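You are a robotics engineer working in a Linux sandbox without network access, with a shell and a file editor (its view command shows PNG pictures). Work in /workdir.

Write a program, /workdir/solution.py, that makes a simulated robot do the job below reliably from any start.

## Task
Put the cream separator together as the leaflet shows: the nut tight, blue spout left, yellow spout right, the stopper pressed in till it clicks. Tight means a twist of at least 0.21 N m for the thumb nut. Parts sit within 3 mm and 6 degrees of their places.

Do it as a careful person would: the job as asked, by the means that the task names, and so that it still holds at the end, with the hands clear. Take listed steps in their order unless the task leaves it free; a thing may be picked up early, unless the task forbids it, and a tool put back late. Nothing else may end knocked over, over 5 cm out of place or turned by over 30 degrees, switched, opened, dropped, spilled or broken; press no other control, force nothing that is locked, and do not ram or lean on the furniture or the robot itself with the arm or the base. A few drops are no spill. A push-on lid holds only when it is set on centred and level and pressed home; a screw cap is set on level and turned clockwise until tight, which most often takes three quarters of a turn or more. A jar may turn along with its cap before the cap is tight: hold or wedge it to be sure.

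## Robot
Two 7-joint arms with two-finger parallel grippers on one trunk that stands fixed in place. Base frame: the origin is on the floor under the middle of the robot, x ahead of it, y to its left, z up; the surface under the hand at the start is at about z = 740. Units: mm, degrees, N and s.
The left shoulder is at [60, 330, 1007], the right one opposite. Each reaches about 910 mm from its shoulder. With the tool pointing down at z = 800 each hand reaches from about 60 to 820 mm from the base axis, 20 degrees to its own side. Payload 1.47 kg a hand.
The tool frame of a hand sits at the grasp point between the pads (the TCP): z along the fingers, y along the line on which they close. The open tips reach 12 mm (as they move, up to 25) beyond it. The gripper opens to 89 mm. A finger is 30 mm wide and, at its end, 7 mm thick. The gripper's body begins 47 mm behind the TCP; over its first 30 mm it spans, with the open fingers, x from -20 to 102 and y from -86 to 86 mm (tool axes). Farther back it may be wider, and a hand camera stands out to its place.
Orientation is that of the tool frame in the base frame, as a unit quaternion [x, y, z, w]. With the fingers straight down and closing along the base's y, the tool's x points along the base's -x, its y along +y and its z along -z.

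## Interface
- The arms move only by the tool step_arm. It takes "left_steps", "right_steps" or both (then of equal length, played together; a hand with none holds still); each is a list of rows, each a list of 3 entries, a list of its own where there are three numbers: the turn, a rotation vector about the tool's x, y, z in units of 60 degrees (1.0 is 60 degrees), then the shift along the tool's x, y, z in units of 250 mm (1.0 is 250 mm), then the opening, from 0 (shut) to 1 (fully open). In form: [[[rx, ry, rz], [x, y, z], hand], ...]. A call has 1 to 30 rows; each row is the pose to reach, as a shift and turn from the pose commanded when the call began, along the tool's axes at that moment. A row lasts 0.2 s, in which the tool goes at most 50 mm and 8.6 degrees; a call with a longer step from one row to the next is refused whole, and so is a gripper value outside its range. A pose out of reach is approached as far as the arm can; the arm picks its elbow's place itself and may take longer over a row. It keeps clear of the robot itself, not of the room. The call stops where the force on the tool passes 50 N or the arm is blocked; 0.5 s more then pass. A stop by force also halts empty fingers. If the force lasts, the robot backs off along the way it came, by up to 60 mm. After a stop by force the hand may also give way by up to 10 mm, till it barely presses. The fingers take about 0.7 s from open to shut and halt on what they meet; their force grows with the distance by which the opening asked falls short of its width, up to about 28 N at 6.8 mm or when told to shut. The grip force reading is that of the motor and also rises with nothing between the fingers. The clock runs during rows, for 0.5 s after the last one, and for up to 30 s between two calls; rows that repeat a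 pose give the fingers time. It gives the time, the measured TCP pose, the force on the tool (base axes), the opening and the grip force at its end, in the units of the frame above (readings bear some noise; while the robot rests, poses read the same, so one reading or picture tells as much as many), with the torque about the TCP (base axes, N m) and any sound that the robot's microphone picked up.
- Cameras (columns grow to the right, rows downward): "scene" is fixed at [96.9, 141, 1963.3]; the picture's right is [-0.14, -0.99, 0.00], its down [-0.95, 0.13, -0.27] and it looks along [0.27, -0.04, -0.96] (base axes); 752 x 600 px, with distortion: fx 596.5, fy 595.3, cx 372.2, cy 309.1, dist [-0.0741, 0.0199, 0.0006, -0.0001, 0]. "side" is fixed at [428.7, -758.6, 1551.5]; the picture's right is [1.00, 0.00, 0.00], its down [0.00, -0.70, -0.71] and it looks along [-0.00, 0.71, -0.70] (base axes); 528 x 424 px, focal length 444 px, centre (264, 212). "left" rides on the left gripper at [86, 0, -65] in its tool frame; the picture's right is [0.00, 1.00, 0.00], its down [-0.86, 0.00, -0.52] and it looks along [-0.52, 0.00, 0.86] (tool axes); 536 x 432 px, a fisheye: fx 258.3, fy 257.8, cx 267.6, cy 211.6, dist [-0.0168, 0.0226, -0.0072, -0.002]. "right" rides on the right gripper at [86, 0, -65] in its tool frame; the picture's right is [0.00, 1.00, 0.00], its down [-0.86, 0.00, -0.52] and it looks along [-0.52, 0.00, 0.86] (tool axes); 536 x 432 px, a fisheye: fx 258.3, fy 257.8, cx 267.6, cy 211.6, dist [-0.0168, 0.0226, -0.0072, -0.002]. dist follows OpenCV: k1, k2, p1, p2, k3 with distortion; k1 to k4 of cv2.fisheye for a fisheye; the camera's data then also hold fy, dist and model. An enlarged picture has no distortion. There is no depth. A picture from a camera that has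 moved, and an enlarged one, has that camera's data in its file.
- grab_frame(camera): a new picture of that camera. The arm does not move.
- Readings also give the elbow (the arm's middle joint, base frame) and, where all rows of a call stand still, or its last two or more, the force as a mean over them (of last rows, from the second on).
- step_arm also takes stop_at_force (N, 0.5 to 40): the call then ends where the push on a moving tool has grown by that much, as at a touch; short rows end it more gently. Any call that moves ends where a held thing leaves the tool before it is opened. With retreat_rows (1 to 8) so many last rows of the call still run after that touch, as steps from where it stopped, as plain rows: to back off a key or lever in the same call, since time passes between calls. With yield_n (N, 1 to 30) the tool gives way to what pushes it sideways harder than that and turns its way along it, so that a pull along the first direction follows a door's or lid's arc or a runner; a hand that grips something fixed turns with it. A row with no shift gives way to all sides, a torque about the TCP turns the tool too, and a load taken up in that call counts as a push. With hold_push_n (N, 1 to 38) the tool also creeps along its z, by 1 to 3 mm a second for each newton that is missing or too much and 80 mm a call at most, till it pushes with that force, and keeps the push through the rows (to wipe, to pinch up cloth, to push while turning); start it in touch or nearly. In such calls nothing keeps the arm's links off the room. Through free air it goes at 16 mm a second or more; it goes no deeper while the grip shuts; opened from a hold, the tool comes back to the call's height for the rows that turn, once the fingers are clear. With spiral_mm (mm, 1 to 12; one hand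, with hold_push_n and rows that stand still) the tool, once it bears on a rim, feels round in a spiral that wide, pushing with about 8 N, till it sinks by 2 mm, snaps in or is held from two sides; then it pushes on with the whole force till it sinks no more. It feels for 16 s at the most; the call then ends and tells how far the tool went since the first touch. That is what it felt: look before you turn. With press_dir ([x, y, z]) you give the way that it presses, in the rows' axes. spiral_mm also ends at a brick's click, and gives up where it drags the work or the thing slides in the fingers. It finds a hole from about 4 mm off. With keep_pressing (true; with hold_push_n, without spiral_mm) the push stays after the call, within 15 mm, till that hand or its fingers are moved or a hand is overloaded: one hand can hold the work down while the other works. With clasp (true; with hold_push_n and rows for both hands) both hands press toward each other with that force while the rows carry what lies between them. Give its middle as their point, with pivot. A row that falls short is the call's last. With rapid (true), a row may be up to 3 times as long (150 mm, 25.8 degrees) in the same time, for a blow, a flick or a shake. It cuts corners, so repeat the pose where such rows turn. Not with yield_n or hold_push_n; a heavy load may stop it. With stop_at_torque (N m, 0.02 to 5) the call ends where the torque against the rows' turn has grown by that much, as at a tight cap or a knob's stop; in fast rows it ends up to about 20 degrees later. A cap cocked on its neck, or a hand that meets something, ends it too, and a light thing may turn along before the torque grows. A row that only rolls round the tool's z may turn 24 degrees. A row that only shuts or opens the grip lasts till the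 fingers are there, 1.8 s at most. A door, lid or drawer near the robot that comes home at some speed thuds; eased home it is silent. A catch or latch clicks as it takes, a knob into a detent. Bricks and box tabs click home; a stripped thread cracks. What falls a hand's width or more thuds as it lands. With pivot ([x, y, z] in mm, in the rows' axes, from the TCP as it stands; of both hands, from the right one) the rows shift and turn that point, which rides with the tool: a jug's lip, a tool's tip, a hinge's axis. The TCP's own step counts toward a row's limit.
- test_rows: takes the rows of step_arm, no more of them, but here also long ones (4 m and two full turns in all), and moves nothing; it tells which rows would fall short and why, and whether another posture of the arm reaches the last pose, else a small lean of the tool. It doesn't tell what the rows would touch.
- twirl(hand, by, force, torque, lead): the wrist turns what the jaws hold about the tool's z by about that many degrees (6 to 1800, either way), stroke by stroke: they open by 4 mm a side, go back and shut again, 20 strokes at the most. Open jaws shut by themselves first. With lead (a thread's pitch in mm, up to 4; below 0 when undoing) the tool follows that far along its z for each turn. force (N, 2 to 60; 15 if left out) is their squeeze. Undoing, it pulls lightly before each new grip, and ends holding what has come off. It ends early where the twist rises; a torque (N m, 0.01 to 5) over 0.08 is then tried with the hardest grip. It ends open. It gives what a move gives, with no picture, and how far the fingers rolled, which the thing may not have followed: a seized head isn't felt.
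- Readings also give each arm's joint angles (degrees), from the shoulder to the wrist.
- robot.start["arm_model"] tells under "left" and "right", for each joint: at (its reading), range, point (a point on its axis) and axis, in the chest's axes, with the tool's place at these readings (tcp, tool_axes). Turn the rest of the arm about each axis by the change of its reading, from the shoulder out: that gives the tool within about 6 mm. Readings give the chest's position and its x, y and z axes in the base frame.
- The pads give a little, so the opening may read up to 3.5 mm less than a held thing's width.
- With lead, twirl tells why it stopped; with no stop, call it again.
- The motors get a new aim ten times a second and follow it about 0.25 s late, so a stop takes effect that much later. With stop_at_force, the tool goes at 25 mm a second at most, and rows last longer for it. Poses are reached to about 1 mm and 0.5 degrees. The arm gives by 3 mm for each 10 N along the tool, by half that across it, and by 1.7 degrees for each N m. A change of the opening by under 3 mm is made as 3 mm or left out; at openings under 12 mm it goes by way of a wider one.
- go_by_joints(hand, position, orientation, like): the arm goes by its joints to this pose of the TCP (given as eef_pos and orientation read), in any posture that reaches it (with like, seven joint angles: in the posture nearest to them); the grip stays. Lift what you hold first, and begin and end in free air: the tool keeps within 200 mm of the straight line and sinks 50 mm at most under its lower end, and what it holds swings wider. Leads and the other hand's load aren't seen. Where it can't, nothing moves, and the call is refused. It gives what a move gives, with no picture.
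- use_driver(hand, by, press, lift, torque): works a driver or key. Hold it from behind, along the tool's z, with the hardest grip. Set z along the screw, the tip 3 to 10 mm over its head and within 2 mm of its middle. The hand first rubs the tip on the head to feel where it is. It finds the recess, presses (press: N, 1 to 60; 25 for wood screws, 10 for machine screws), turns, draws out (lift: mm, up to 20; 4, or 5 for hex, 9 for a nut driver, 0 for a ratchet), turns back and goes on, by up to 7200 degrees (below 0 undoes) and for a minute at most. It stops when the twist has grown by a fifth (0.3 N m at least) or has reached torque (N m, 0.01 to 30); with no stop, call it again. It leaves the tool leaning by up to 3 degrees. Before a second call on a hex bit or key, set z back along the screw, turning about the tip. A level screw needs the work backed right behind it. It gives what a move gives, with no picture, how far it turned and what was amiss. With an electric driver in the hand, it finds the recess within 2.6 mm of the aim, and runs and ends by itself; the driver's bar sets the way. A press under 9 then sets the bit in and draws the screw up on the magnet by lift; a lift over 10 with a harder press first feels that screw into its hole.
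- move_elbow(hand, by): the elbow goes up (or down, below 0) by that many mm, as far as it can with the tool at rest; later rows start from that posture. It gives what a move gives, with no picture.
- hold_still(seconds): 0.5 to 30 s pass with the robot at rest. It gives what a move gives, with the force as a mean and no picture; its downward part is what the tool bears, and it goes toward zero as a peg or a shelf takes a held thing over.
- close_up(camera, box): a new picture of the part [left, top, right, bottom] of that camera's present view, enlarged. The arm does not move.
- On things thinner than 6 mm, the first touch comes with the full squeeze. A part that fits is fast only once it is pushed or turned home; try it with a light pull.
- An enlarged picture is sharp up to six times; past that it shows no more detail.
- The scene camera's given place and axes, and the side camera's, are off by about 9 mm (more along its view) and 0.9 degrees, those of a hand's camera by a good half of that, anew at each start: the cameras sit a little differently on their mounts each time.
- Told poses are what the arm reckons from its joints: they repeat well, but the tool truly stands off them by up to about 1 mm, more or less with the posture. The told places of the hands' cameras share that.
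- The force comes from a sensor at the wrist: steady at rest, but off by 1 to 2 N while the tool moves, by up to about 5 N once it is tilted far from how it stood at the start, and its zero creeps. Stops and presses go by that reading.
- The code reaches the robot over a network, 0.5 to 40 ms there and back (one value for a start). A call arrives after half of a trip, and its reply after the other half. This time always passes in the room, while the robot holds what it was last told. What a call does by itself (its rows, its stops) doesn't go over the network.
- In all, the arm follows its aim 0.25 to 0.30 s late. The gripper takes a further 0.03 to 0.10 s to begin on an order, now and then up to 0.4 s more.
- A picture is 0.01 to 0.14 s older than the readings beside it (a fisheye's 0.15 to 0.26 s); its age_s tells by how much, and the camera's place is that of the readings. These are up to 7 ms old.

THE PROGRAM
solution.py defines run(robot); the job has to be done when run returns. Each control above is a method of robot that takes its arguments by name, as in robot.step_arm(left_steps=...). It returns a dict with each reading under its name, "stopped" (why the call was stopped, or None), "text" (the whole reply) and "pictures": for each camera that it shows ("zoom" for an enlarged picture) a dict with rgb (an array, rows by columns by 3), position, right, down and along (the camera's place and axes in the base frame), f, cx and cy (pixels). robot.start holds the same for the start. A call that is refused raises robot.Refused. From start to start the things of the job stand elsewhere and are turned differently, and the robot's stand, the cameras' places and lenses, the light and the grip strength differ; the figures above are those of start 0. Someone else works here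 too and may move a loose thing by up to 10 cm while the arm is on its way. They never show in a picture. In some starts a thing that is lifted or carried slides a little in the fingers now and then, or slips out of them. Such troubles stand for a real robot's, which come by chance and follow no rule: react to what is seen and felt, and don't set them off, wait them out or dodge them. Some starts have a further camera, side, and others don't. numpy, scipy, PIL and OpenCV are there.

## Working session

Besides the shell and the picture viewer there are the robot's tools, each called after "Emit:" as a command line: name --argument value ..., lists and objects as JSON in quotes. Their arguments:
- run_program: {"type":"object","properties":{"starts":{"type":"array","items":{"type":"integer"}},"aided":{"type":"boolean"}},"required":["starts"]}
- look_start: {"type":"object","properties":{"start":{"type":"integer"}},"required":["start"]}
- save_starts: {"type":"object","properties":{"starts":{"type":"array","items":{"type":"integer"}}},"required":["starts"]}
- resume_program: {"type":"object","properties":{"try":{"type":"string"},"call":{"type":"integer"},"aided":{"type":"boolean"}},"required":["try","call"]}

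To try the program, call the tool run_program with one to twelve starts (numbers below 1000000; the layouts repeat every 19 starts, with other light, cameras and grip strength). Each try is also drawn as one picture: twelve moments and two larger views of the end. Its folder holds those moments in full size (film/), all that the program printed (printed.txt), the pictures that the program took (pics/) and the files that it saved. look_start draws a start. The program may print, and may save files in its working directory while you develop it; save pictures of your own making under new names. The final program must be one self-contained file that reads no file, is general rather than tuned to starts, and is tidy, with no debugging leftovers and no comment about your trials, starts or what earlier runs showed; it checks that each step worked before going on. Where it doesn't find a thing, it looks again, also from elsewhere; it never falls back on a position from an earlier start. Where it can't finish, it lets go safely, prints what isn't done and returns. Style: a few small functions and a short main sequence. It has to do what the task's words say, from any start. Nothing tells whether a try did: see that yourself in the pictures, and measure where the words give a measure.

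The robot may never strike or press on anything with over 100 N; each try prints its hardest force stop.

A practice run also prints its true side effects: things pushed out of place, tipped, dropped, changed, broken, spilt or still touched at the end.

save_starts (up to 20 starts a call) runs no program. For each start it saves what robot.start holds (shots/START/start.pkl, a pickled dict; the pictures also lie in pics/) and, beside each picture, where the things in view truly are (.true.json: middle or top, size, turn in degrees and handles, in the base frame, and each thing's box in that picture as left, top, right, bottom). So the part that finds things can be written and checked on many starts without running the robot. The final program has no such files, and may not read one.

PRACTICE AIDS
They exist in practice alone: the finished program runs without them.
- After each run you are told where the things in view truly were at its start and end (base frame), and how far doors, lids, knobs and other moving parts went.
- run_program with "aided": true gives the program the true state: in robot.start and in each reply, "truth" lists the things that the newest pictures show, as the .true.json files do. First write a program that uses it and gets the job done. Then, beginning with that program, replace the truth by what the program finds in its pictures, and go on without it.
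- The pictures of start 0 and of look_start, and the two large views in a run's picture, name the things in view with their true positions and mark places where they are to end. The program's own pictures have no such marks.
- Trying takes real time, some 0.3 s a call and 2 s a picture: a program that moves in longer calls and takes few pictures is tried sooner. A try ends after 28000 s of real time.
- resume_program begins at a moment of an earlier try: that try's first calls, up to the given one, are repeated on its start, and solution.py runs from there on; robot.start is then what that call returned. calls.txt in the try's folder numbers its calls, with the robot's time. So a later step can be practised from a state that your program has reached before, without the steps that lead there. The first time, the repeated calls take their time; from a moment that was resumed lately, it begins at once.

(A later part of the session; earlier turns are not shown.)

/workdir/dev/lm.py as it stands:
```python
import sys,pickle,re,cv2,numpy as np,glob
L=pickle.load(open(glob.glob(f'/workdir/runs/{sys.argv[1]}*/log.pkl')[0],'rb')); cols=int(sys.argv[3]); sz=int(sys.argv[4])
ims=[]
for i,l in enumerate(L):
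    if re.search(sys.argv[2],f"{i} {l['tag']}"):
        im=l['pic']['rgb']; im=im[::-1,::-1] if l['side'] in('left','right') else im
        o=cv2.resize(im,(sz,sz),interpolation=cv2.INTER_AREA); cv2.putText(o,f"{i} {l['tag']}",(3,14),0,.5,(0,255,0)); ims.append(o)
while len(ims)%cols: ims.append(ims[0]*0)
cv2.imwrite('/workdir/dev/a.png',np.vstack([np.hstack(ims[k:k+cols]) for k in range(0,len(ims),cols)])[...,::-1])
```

Emit:
resume_program --try "006_start2" --call 54 --aided true

```text
start 2: the program ran to its end; ended at 94 s after 31 calls; force stops 0; side effects: none; picture: runs/012_start2/film.png
truly, at the start (base frame, mm): bowl foot middle [323.0, -156.0, 755.0], turned 61.0 degrees; rubber ring middle [363.0, -44.0, 744.0], turned -146.0 degrees; steel cone middle [353.0, 120.0, 749.0], turned -47.0 degrees; steel cone middle [379.0, 252.0, 749.0], turned 75.0 degrees; steel cone middle [469.0, 18.0, 749.0], turned -43.0 degrees; brass cone middle [510.0, 125.0, 749.0], turned -126.0 degrees; bowl hood middle [343.0, 350.0, 768.0], turned -161.0 degrees; blue spout middle [333.0, -322.0, 765.0], turned -91.0 degrees; yellow spout middle [675.0, -225.0, 764.0], turned -86.0 degrees; float chamber middle [385.0, -502.0, 761.0], turned -69.0 degrees; milk float middle [657.0, 48.0, 751.0], turned 136.0 degrees; milk tank middle [622.0, -565.0, 777.0], turned 163.0 degrees; thumb nut middle [541.0, 18.0, 747.0], turned -43.0 degrees; tank stopper middle [741.0, -15.0, 750.0], turned -83.0 degrees; tap block middle [620.0, 160.0, 751.0], turned -90.0 degrees
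truly, at the end (base frame, mm): bowl foot middle [479.0, -101.0, 809.0], turned 62.0 degrees; rubber ring middle [480.0, -101.0, 808.0], turned -143.0 degrees; steel cone middle [353.0, 120.0, 749.0], turned -47.0 degrees; steel cone middle [379.0, 252.0, 749.0], turned 75.0 degrees; steel cone middle [469.0, 18.0, 749.0], turned -43.0 degrees; brass cone middle [510.0, 125.0, 749.0], turned -126.0 degrees; bowl hood middle [343.0, 350.0, 768.0], turned -161.0 degrees; blue spout middle [333.0, -322.0, 765.0], turned -91.0 degrees; yellow spout middle [675.0, -225.0, 764.0], turned -86.0 degrees; float chamber middle [385.0, -502.0, 761.0], turned -69.0 degrees; milk float middle [657.0, 48.0, 751.0], turned 136.0 degrees; milk tank middle [622.0, -565.0, 777.0], turned 163.0 degrees; thumb nut middle [541.0, 18.0, 747.0], turned -43.0 degrees; tank stopper middle [741.0, -15.0, 750.0], turned -83.0 degrees; tap block middle [620.0, 160.0, 751.0], turned -90.0 degrees; separator leaflet middle [864.0, 166.0, 873.0], turned -83.0 degrees
 above rubber ri: [384.1, -28.0, 799.4] w20.1 g0.2 F[-0.2, 0.2, 1.9] ([363.0, -44.0, 744.0], -146.0, 0)
[101.8, 20.3, -49.1, 137.3, 114.6, 17.2, -111.1]
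   stopped in row 7 (left hand): the force on the tool changed by as much as was asked; the c
touch [-0.42360808  0.14075227 -0.08244765]
 grip rubber ri: [383.9, -27.6, 770.3] w4.4 g25.6 F[-0.2, 0.1, 1.4] ([363.0, -44.0, 746.0], -146.0, 3)
 lift rubber ri: [383.6, -27.8, 799.4] w4.4 g25.7 F[-0.1, 0.6, 1.7] ([363.0, -45.0, 775.0], -146.0, 3)
 over rubber ri: [500.7, -82.9, 864.5] w4.4 g26.0 F[-0.5, 0.3, 1.4] ([480.0, -100.0, 840.0], -146.0, 4)
   stopped in row 13 (left hand): the force on the tool changed by as much as was asked; the 
 down rubber ri: [500.6, -83.3, 843.0] w4.1 g25.2 F[0.1, 0.5, 1.8] ([480.0, -100.0, 819.0], -143.0, 6)
 open rubber ri: [500.9, -83.3, 845.6] w12.9 g0.0 F[0.2, 0.6, 2.0] ([480.0, -101.0, 808.0], -143.0, 0)
 up rubber ri: [500.5, -83.3, 934.0] w12.9 g0.0 F[-0.1, 0.0, 1.4] ([480.0, -101.0, 808.0], -143.0, 0)
```

```bash
cd /workdir; python3 dev/lm.py 012 '.' 4 440
```

```text
(no output)
```

View /workdir/dev/a.png

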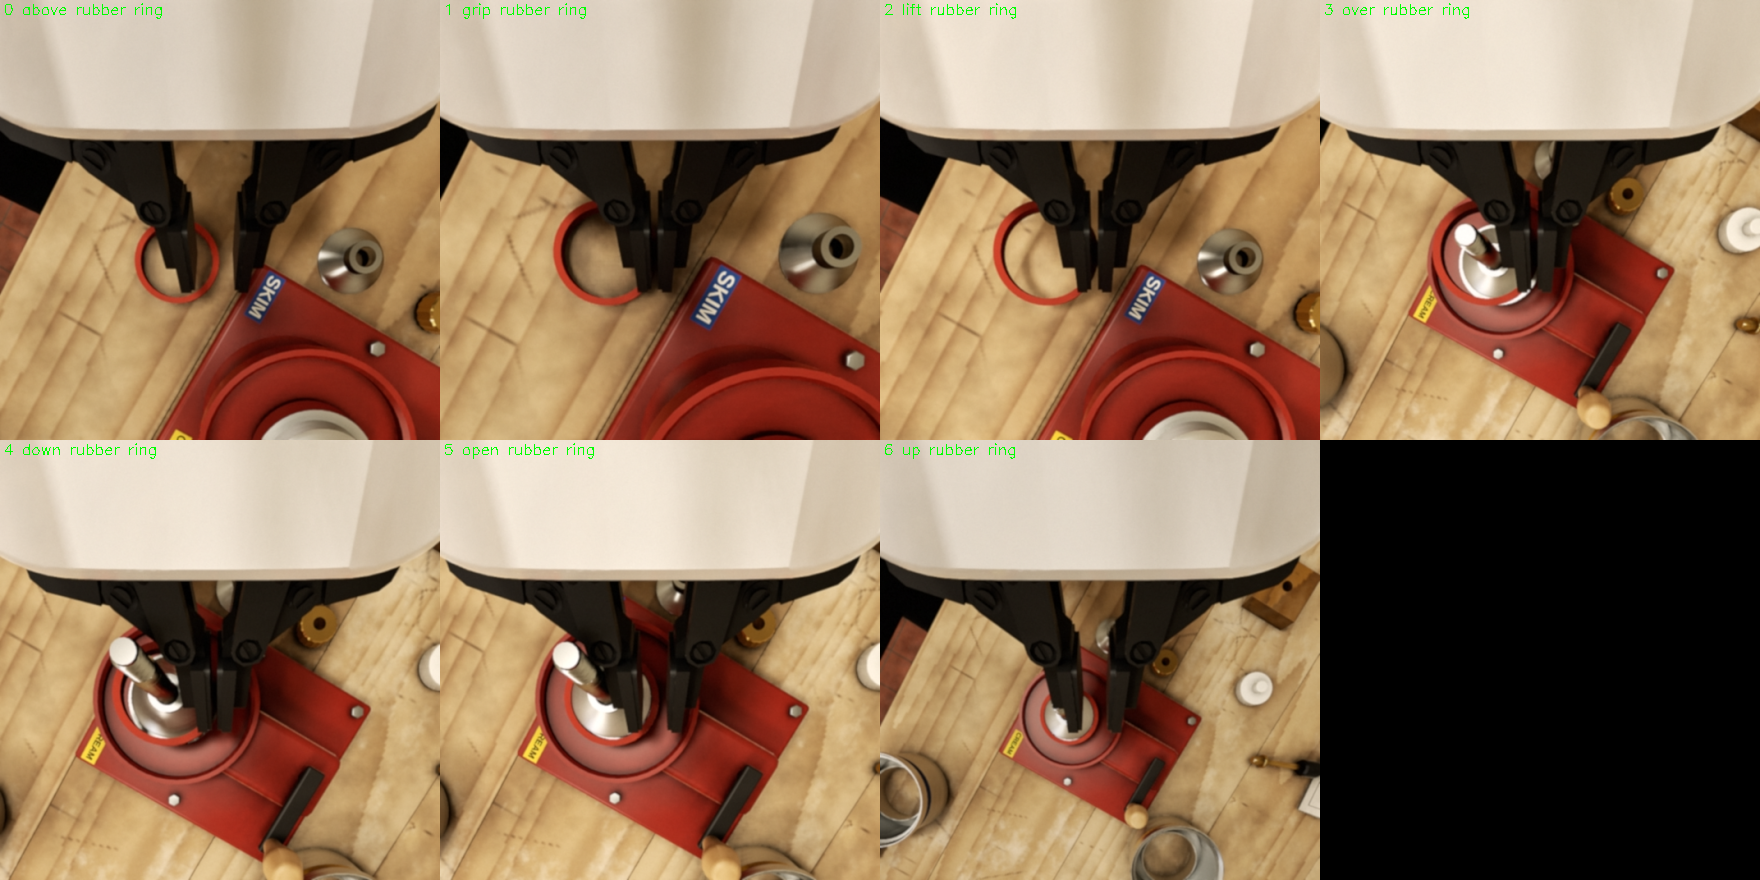

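```bash
cd /workdir && ls -la . dev runs && cat dev/lib0.py
```

```text
.:
total 40
drwxr-xr-x  7 agent agent 4096 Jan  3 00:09 .
drwxr-xr-x 22 root  root  4096 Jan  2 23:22 ..
drwxr-xr-x  3 agent agent 4096 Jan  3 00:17 dev
drwxr-xr-x  2 agent agent 4096 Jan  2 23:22 pics
drwxr-xr-x 13 agent agent 4096 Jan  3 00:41 runs
drwxr-xr-x 21 agent agent 4096 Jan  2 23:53 shots
-rw-r--r--  1 agent agent 6485 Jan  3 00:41 solution.py
drwxr-xr-x  3 agent agent 4096 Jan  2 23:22 start0

dev:
total 16560
drwxr-xr-x 3 agent agent    4096 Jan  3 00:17 .
drwxr-xr-x 7 agent agent    4096 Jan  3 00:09 ..
-rw-r--r-- 1 agent agent 1758637 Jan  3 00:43 a.png
-rw-r--r-- 1 agent agent 2458100 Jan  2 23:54 b.png
-rw-r--r-- 1 agent agent    2662 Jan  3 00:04 ba.py
-rw-r--r-- 1 agent agent     293 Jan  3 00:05 cal.pkl
-rw-r--r-- 1 agent agent    3908 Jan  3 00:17 lib0.py
-rw-r--r-- 1 agent agent     621 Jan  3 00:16 lm.py
-rw-r--r-- 1 agent agent 4006106 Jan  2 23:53 m0.png
-rw-r--r-- 1 agent agent 4131034 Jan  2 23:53 m1.png
-rw-r--r-- 1 agent agent 3829044 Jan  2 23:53 m2.png
-rw-r--r-- 1 agent agent  707907 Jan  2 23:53 m3.png
-rw-r--r-- 1 agent agent     530 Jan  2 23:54 mont.py
-rw-r--r-- 1 agent agent    2414 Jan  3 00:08 p4.py
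-rw-r--r-- 1 agent agent    3305 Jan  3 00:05 prof.py
-rw-r--r-- 1 agent agent    2056 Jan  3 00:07 prof2.py
-rw-r--r-- 1 agent agent    1088 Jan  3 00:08 prof3.py
-rw-r--r-- 1 agent agent    1487 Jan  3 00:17 proto.py
drwxr-xr-x 2 agent agent    4096 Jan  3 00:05 t

runs:
total 52
drwxr-xr-x 13 agent agent 4096 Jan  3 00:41 .
drwxr-xr-x  7 agent agent 4096 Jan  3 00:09 ..
drwxr-xr-x  4 agent agent 4096 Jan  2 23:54 002_start2
drwxr-xr-x  3 agent agent 4096 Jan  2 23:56 003_start10
drwxr-xr-x  4 agent agent 4096 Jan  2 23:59 004_start2
drwxr-xr-x  4 agent agent 4096 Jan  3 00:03 005_start2
drwxr-xr-x  4 agent agent 4096 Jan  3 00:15 006_start2
drwxr-xr-x  4 agent agent 4096 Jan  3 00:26 007_start2
drwxr-xr-x  4 agent agent 4096 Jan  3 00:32 008_start2
drwxr-xr-x  4 agent agent 4096 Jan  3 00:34 009_start2
drwxr-xr-x  4 agent agent 4096 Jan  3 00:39 010_start2
drwxr-xr-x  4 agent agent 4096 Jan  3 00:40 011_start2
drwxr-xr-x  4 agent agent 4096 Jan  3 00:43 012_start2
import numpy as np, cv2, pickle, time
from scipy.spatial.transform import Rotation as Rot, Slerp
CAM_P=np.array([86.,0,-65]); 
def tool_axes(yaw,tilt=0.,roll=0.):
    return (Rot.from_euler('z',yaw,degrees=True)*Rot.from_euler('y',-tilt,degrees=True)*Rot.from_euler('x',180+roll,degrees=True)).as_matrix()
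def proj(pic,P):
    d=np.asarray(P,float)-pic['position']
    x,y,z=d@pic['right'],d@pic['down'],d@pic['along']
    m=pic.get('model')
    if m=='fisheye':
        r=np.hypot(x,y)+1e-9; t=np.arctan2(r,z); k=pic['dist']
        s=t*(1+k[0]*t**2+k[1]*t**4+k[2]*t**6+k[3]*t**8)/r; u,v=x*s,y*s
    else:
        u,v=x/z,y/z
        if m=='radial':
            k=pic['dist']; q=u*u+v*v; s=1+k[0]*q+k[1]*q*q+k[4]*q**3
            u,v=u*s+2*k[2]*u*v+k[3]*(q+2*u*u),v*s+k[2]*(q+2*v*v)+2*k[3]*u*v
    return np.stack([pic['f']*u+pic['cx'],pic.get('fy',pic['f'])*v+pic['cy']],-1)
LOG=[]
class Arm:
    def __init__(s,robot,side):
        s.robot,s.side=robot,side; s.read(robot.start); s.grip=min(1,s.width/88.7)
        s.lens=robot.start.get('pictures',{}).get(side) or robot.grab_frame(camera=side)['pictures'][side]
        s.mount=s.R.T@np.array([s.lens['right'],s.lens['down'],s.lens['along']]).T
    def read(s,r):
        s.r=r; s.p=np.array(r[s.side+'_eef_pos']); s.R=Rot.from_quat(r[s.side+'_orientation']).as_matrix()
        s.width=r[s.side+'_width']; s.q=r[s.side+'_joint angles']; s.F=np.array(r[s.side+'_ft_force']); s.T=np.array(r[s.side+'_wrist_torque'])
    def rows(s,poses,**kw):
        rows=[[(Rot.from_matrix(s.R.T@R).as_rotvec(degrees=True)/60).tolist(),(s.R.T@(p-s.p)/250).tolist(),float(s.grip)] for p,R in poses]
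        r=s.robot.step_arm(**{s.side+'_steps':rows},**kw); s.read(r); return r
    def move(s,p,R=None,step=40,turn=7.5,**kw):
        R=s.R if R is None else R; p=np.array(p,float)
        while True:
            rv=Rot.from_matrix(s.R.T@R).as_rotvec()
            n=int(max(1,np.ceil(np.linalg.norm(p-s.p)/step),np.ceil(np.degrees(np.linalg.norm(rv))/turn)))
            r=s.rows([(s.p+(p-s.p)*k/n,s.R@Rot.from_rotvec(rv*k/n).as_matrix()) for k in range(1,min(n,30)+1)],**kw)
            if n<=30 or r['stopped']: break
        s.err=(np.round(s.p-p,1).tolist(),round(np.degrees(Rot.from_matrix(s.R.T@R).magnitude()),2))
        if r['stopped']: print('  ',r['stopped'][:90])
        return r
    def yaw(s):
        y=np.degrees(np.arctan2(s.R[0,1],-s.R[1,1]))
        sh=np.array([60,330 if s.side=='left' else -330]); az=np.degrees(np.arctan2(s.p[1]-sh[1],s.p[0]-sh[0]))
        g=az+(s.q[6] if s.side=='left' else -s.q[6])
        return y+360*round((g-y)/360)
    def go(s,p,yaw,tilt=0,roll=0,**kw):
        y0=s.yaw(); p0=s.p.copy(); n=int(max(1,np.ceil(abs(yaw-y0)/150)))
        for k in range(1,n+1): r=s.move(p0+(np.array(p)-p0)*k/n,tool_axes(y0+(yaw-y0)*k/n,tilt,roll),**kw)
        return r
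    def jaws(s,w):
        s.grip=min(1,w/89); return s.rows([(s.p,s.R)])
    def told(s):
        c=dict(s.lens); A=s.R@s.mount; c.update(position=s.p+s.R@CAM_P,right=A[:,0],down=A[:,1],along=A[:,2]); return c
    def zoom(s,P,rad,tag=''):
        c=s.told(); uv=proj(c,P); h=c['f']*rad/np.linalg.norm(np.array(P)-c['position'])
        box=[int(max(0,uv[0]-h)),int(max(0,uv[1]-h)),int(min(535,uv[0]+h)),int(min(431,uv[1]+h))]
        r=s.robot.close_up(camera=s.side,box=box); pic=r['pictures']['zoom']
        LOG.append(dict(tag=tag,side=s.side,p=s.p,R=s.R,pic=pic,P=P,w=s.width,truth=r.get('truth'),box=box)); return r
    def frame(s,tag=''):
        r=s.robot.grab_frame(camera=s.side); pic=r['pictures'][s.side]
        LOG.append(dict(tag=tag,side=s.side,p=s.p,R=s.R,pic=pic,w=s.width,truth=r.get('truth'))); return r
    def view(s,P,yaw,tilt,dist,off=0):
        R=tool_axes(yaw,tilt); a=np.radians(31+off); d=R@np.array([-np.sin(a),0,np.cos(a)])
        return s.go(np.array(P)-d*dist-R@CAM_P,yaw,tilt)
def save(): pickle.dump(LOG,open('log.pkl','wb'))
```

```bash
cd /workdir && cat dev/proto.py dev/ba.py dev/prof.py dev/mont.py dev/lm.py
```

```text
def tip(w): return 12+np.sqrt(55**2-(w/2-8.9)**2)-42.04
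def truth(robot,n,near=None):
    for cam in ('scene','left','right','side'):
        T=[t for t in robot.grab_frame(camera=cam)['truth'] if t['name']==n]
        if T: return T
def show(a,n,tag):
    a.read(a.robot.hold_still(seconds=0.5))
    r=a.zoom(a.p+a.R[:,2]*25,75,tag+' '+n)
    T=[t for t in r['truth'] if t['name']==n]
    t=min(T,key=lambda t:np.linalg.norm(t['centre']-a.p)) if T else None
    print(f' {tag} {n[:9]}: {a.p.tolist()} w{a.width} g{a.r[a.side+"_grip_force"]} F{a.F.tolist()}',t and (t['centre'],t['yaw'],t['tilt']))
    return t
def extra(r): return [l for l in r['text'].split('\n') if not l.startswith(('left','right','chest','time_s'))]
def pick(a,n,c,yaw,w,h,shut=0,extra_open=16):
    a.move([a.p[0],a.p[1],max(a.p[2],930)])
    a.grip=min(1,(w+extra_open)/89); a.go([c[0],c[1],a.p[2]],yaw); z=740+h+tip(w)
    a.go([c[0],c[1],z+50],yaw); show(a,n,'above'); a.go([c[0],c[1],z],yaw,step=10); a.jaws(shut); show(a,n,'grip')
    a.go([c[0],c[1],z+30],yaw,step=10); return show(a,n,'lift')
def place(a,n,c,yaw,w,h,seat,clear,open_by=10):
    z=740+h+tip(w)
    a.move([a.p[0],a.p[1],z+clear+20]); a.go([c[0],c[1],z+clear+20],yaw); a.go([c[0],c[1],z+clear+4],yaw); t=show(a,n,'over')
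    r=a.go([c[0],c[1],z+seat],yaw,step=5,stop_at_force=5); print(extra(r)); show(a,n,'down')
    r=a.jaws(w+open_by); print(extra(r)); show(a,n,'open'); a.move([a.p[0],a.p[1],max(930,a.p[2]+50)],step=15); show(a,n,'up')
import sys; sys.path.insert(0,'/workdir/dev')
from lib0 import *
from scipy.optimize import least_squares
np.set_printoptions(precision=2,suppress=True,linewidth=170)
def fix(pic,x):
    A=np.array([pic['right'],pic['down'],pic['along']]).T
    c=dict(pic); c['position']=pic['position']+A@x[:3]; A=A@Rot.from_rotvec(x[3:6],degrees=True).as_matrix()
    c['right'],c['down'],c['along']=A.T
    if len(x)>6: c['f']=pic['f']*(1+x[6]/100)
    return c
def back(pic,uv,z):
    d=((uv[:,0:1]-pic['cx'])/pic['f'])*pic['right']+((uv[:,1:2]-pic['cy'])/pic['f'])*pic['down']+pic['along']
    return pic['position']+d*((z-pic['position'][2])/d[:,2:3])
def ortho(pic,x0,y0,n,m,res,z):
    X,Y=np.meshgrid(x0+res*np.arange(n),y0+res*np.arange(m))
    P=np.stack([X,Y,np.full_like(X,z)],-1); uv=proj(pic,P).astype(np.float32)
    uv[((P-pic['position'])@pic['along']<1)]=-9
    return cv2.remap(pic['rgb'],uv[...,0],uv[...,1],cv2.INTER_CUBIC),(uv.min(-1)>8)&(uv.max(-1)<527)
if __name__=='__main__':
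  L=pickle.load(open(sys.argv[1],'rb')); out={}
  for side in ('left','right'):
    V=[l for l in L if l['side']==side and l['tag'] in('base','wide')]
    sift=cv2.SIFT_create(contrastThreshold=0.01); F=[]
    for l in V:
        o,m=ortho(l['pic'],200,-750,1100,2000,0.6,740.)
        k,d=sift.detectAndCompute(cv2.cvtColor(o,cv2.COLOR_RGB2GRAY),m.astype(np.uint8))
        P=np.array([[200+.6*(a.pt[0]-.25),-750+.6*(a.pt[1]-.25),740] for a in k]); F.append((P,proj(l['pic'],P),d))
    M=[]
    for i in range(len(V)):
        for j in range(i):
            m=cv2.BFMatcher().knnMatch(F[i][2],F[j][2],k=2)
            g=np.array([(a.queryIdx,a.trainIdx) for a,b in m if a.distance<.7*b.distance and np.linalg.norm(F[i][0][a.queryIdx]-F[j][0][a.trainIdx])<25])
            if len(g)>15: M.append((i,j,F[i][1][g[:,0]],F[j][1][g[:,1]]))
    def res(x,z=740,per=False):
        C=[fix(l['pic'],x[:7] if not per else x[:6]+x[6+6*i:12+6*i]) for i,l in enumerate(V)]
        r=[(back(C[i],a,z)-back(C[j],b,z))[:,:2].ravel()*(V[i]['pic']['position'][2]+V[j]['pic']['position'][2]-1480)/(C[i]['position'][2]+C[j]['position'][2]-2*z) for i,j,a,b in M]
        if per: r.append((x[6:].reshape(-1,6)*[.3,.3,.3,3,3,3]).ravel())
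        return np.concatenate(r)
    for nm,f,n in(('6',res,6),('f',res,7),('z',lambda x:res(x[:6],740+x[6]),7),('per',lambda x:res(x,per=True),6+6*len(V))):
        s=least_squares(f,np.zeros(n),loss='soft_l1',f_scale=.3); s=least_squares(f,s.x,loss='cauchy',f_scale=.3)
        print(side,nm,len(s.fun)//2,s.x[:7],np.median(abs(s.fun)))
        if nm=='6': out[side]=s.x
    print(s.x[6:].reshape(-1,6))
  pickle.dump(out,open('/workdir/dev/cal.pkl','wb'))
from ba import *
from scipy.ndimage import map_coordinates, maximum_filter
L=pickle.load(open('/workdir/runs/005_start2/log.pkl','rb')); cal=pickle.load(open('/workdir/dev/cal.pkl','rb'))
C=[fix(l['pic'],cal[l['side']]) for l in L]
def grad(c):
    if 'g' not in c:
        g=cv2.GaussianBlur(c['rgb'].astype(np.float32),(0,0),1.); c['g']=np.dstack([cv2.Sobel(g,-1,1,0)/8,cv2.Sobel(g,-1,0,1)/8])
    return c['g']
th=np.linspace(0,2*np.pi,120,endpoint=False)
def score(c,x,y,r,h):
    x,y,r,h=[np.asarray(a,float)[...,None] for a in np.broadcast_arrays(x,y,r,h)]
    f=lambda t: proj(c,np.stack([x+r*np.cos(t),y+r*np.sin(t),740+h+0*t],-1))
    uv=f(th); t=f(th+.01)-uv; t/=np.linalg.norm(t,axis=-1,keepdims=True)+1e-9
    m=uv.reshape(-1,120,2).astype(np.float32); G=grad(c)
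    g=np.concatenate([np.dstack([cv2.remap(G[...,:3],m[k:k+30000],None,1),cv2.remap(G[...,3:],m[k:k+30000],None,1)]) for k in range(0,len(m),30000)]).reshape(uv.shape[:-1]+(6,))
    n=np.linalg.norm(g[...,:3]*t[...,1:]-g[...,3:]*t[...,:1],axis=-1); a=np.linalg.norm(g[...,:3]*t[...,:1]+g[...,3:]*t[...,1:],axis=-1)
    return np.sqrt(np.maximum(n-3*a-1,0)).mean(-1)
def centre(c,x,y,r,h,w=4):
    for w,s in((w,w/20),(.3,.03)):
        X,Y=np.meshgrid(x+np.arange(-w,w,s),y+np.arange(-w,w,s)); S=score(c,X,Y,r,h); k=S.argmax(); x,y=X.flat[k],Y.flat[k]
    return x,y,S.max()
def merid(c,x,y,R,H0,H1,k):
    d=np.array([x,y])-c['position'][:2]; d/=np.linalg.norm(d); e=np.array([d[1],-d[0]])
    A,H=np.meshgrid(np.arange(-R,R,1/k),np.arange(H1,H0,-1/k))
    uv=proj(c,np.stack([x+A*e[0],y+A*e[1],740+H],-1)).astype(np.float32); o=cv2.remap(c['rgb'],uv,None,cv2.INTER_CUBIC)
    for a in range(-100,100,5):
        for h in range(-10,200,5):
            cv2.circle(o,(int((a+R)*k),int((H1-h)*k)),1 if a%10 or h%10 else 2,(0,255,0) if a and h else (0,0,255),-1)
    return o
if __name__=='__main__':
    ims=[]
    for n,vs,x,y,r,h,R,H in [('hood',[12,13],343,350,6.5,56,32,60),('cone',[15,16],353,120,6.5,17.5,26,22),('brass',[18,19],510,125,6.5,17.5,26,22),('float',[21,22],657,48,20,12,24,26),('nut',[24,25],541,18,5.3,15,18,18),('ring',[33,34],363,-44,29,8,32,12),('foot',[36,37],323,-156,6.5,30,32,34),
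        ('yellow',[70,71,72],672.8,-193,54.5,48,58,52),('tank',[74,75,76],622,-565,70.5,75,74,78),('chamber',[78,79,80],385,-502,54.5,42,58,46),('blue',[82,83,84],333.5,-290,54.5,51,58,54)]:
        if r<10:
            r=max(np.arange(r-1,r+1,.1),key=lambda r:sum(centre(C[v],x,y,r,h,3)[2] for v in vs))
        cs=[centre(C[v],x,y,r,h) for v in vs]; print(n,round(r,1),np.array(cs).round(1).tolist())
        Rg,Hg=np.meshgrid(np.arange(3,R,.2),np.arange(-1,H,.2)); S=sum(score(C[v],c[0],c[1],Rg,Hg) for v,c in zip(vs,cs))/len(vs)
        pk=np.argwhere((S==maximum_filter(S,7))); pk=sorted(pk,key=lambda p:-S[tuple(p)])[:14 if R>50 else 9]
        print('   ',' '.join(f"({Rg[tuple(p)]:.1f},{Hg[tuple(p)]:.1f}):{S[tuple(p)]:.1f}" for p in pk))
        ims.append(merid(C[vs[0]],*cs[0][:2],*((35,-10,60,7) if R<50 else (81.66,-40,123.33,3)))[:490,:490])
    for v in (0,2,6,8,56,58,60,62): 
        print(max(((*centre(C[v],505,-100,r,h,25),r,h) for r in(54,55) for h in (48,)),key=lambda a:a[2]))
    ims.append(ims[0]*0)
    cv2.imwrite('/workdir/dev/a.png',np.vstack([np.hstack(ims[k:k+4]) for k in(0,4,8)])[...,::-1])
import sys
from PIL import Image, ImageDraw
out=sys.argv[1]; cols=int(sys.argv[2]); sc=float(sys.argv[3]); fs=sys.argv[4:]
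ims=[Image.open(f).convert('RGB') for f in fs]
ims=[i.resize((int(i.width*sc),int(i.height*sc)),Image.LANCZOS) for i in ims]
w=max(i.width for i in ims);h=max(i.height for i in ims)
W=Image.new('RGB',(w*cols,h*((len(ims)+cols-1)//cols)))
for k,i in enumerate(ims):
    W.paste(i,((k%cols)*w,(k//cols)*h)); ImageDraw.Draw(W).text(((k%cols)*w+3,(k//cols)*h+3),fs[k].split('/')[-1],fill=(0,255,0))
W.save(out)
import sys,pickle,re,cv2,numpy as np,glob
L=pickle.load(open(glob.glob(f'/workdir/runs/{sys.argv[1]}*/log.pkl')[0],'rb')); cols=int(sys.argv[3]); sz=int(sys.argv[4])
ims=[]
for i,l in enumerate(L):
    if re.search(sys.argv[2],f"{i} {l['tag']}"):
        im=l['pic']['rgb']; im=im[::-1,::-1] if l['side'] in('left','right') else im
        o=cv2.resize(im,(sz,sz),interpolation=cv2.INTER_AREA); cv2.putText(o,f"{i} {l['tag']}",(3,14),0,.5,(0,255,0)); ims.append(o)
while len(ims)%cols: ims.append(ims[0]*0)
cv2.imwrite('/workdir/dev/a.png',np.vstack([np.hstack(ims[k:k+cols]) for k in range(0,len(ims),cols)])[...,::-1])
```

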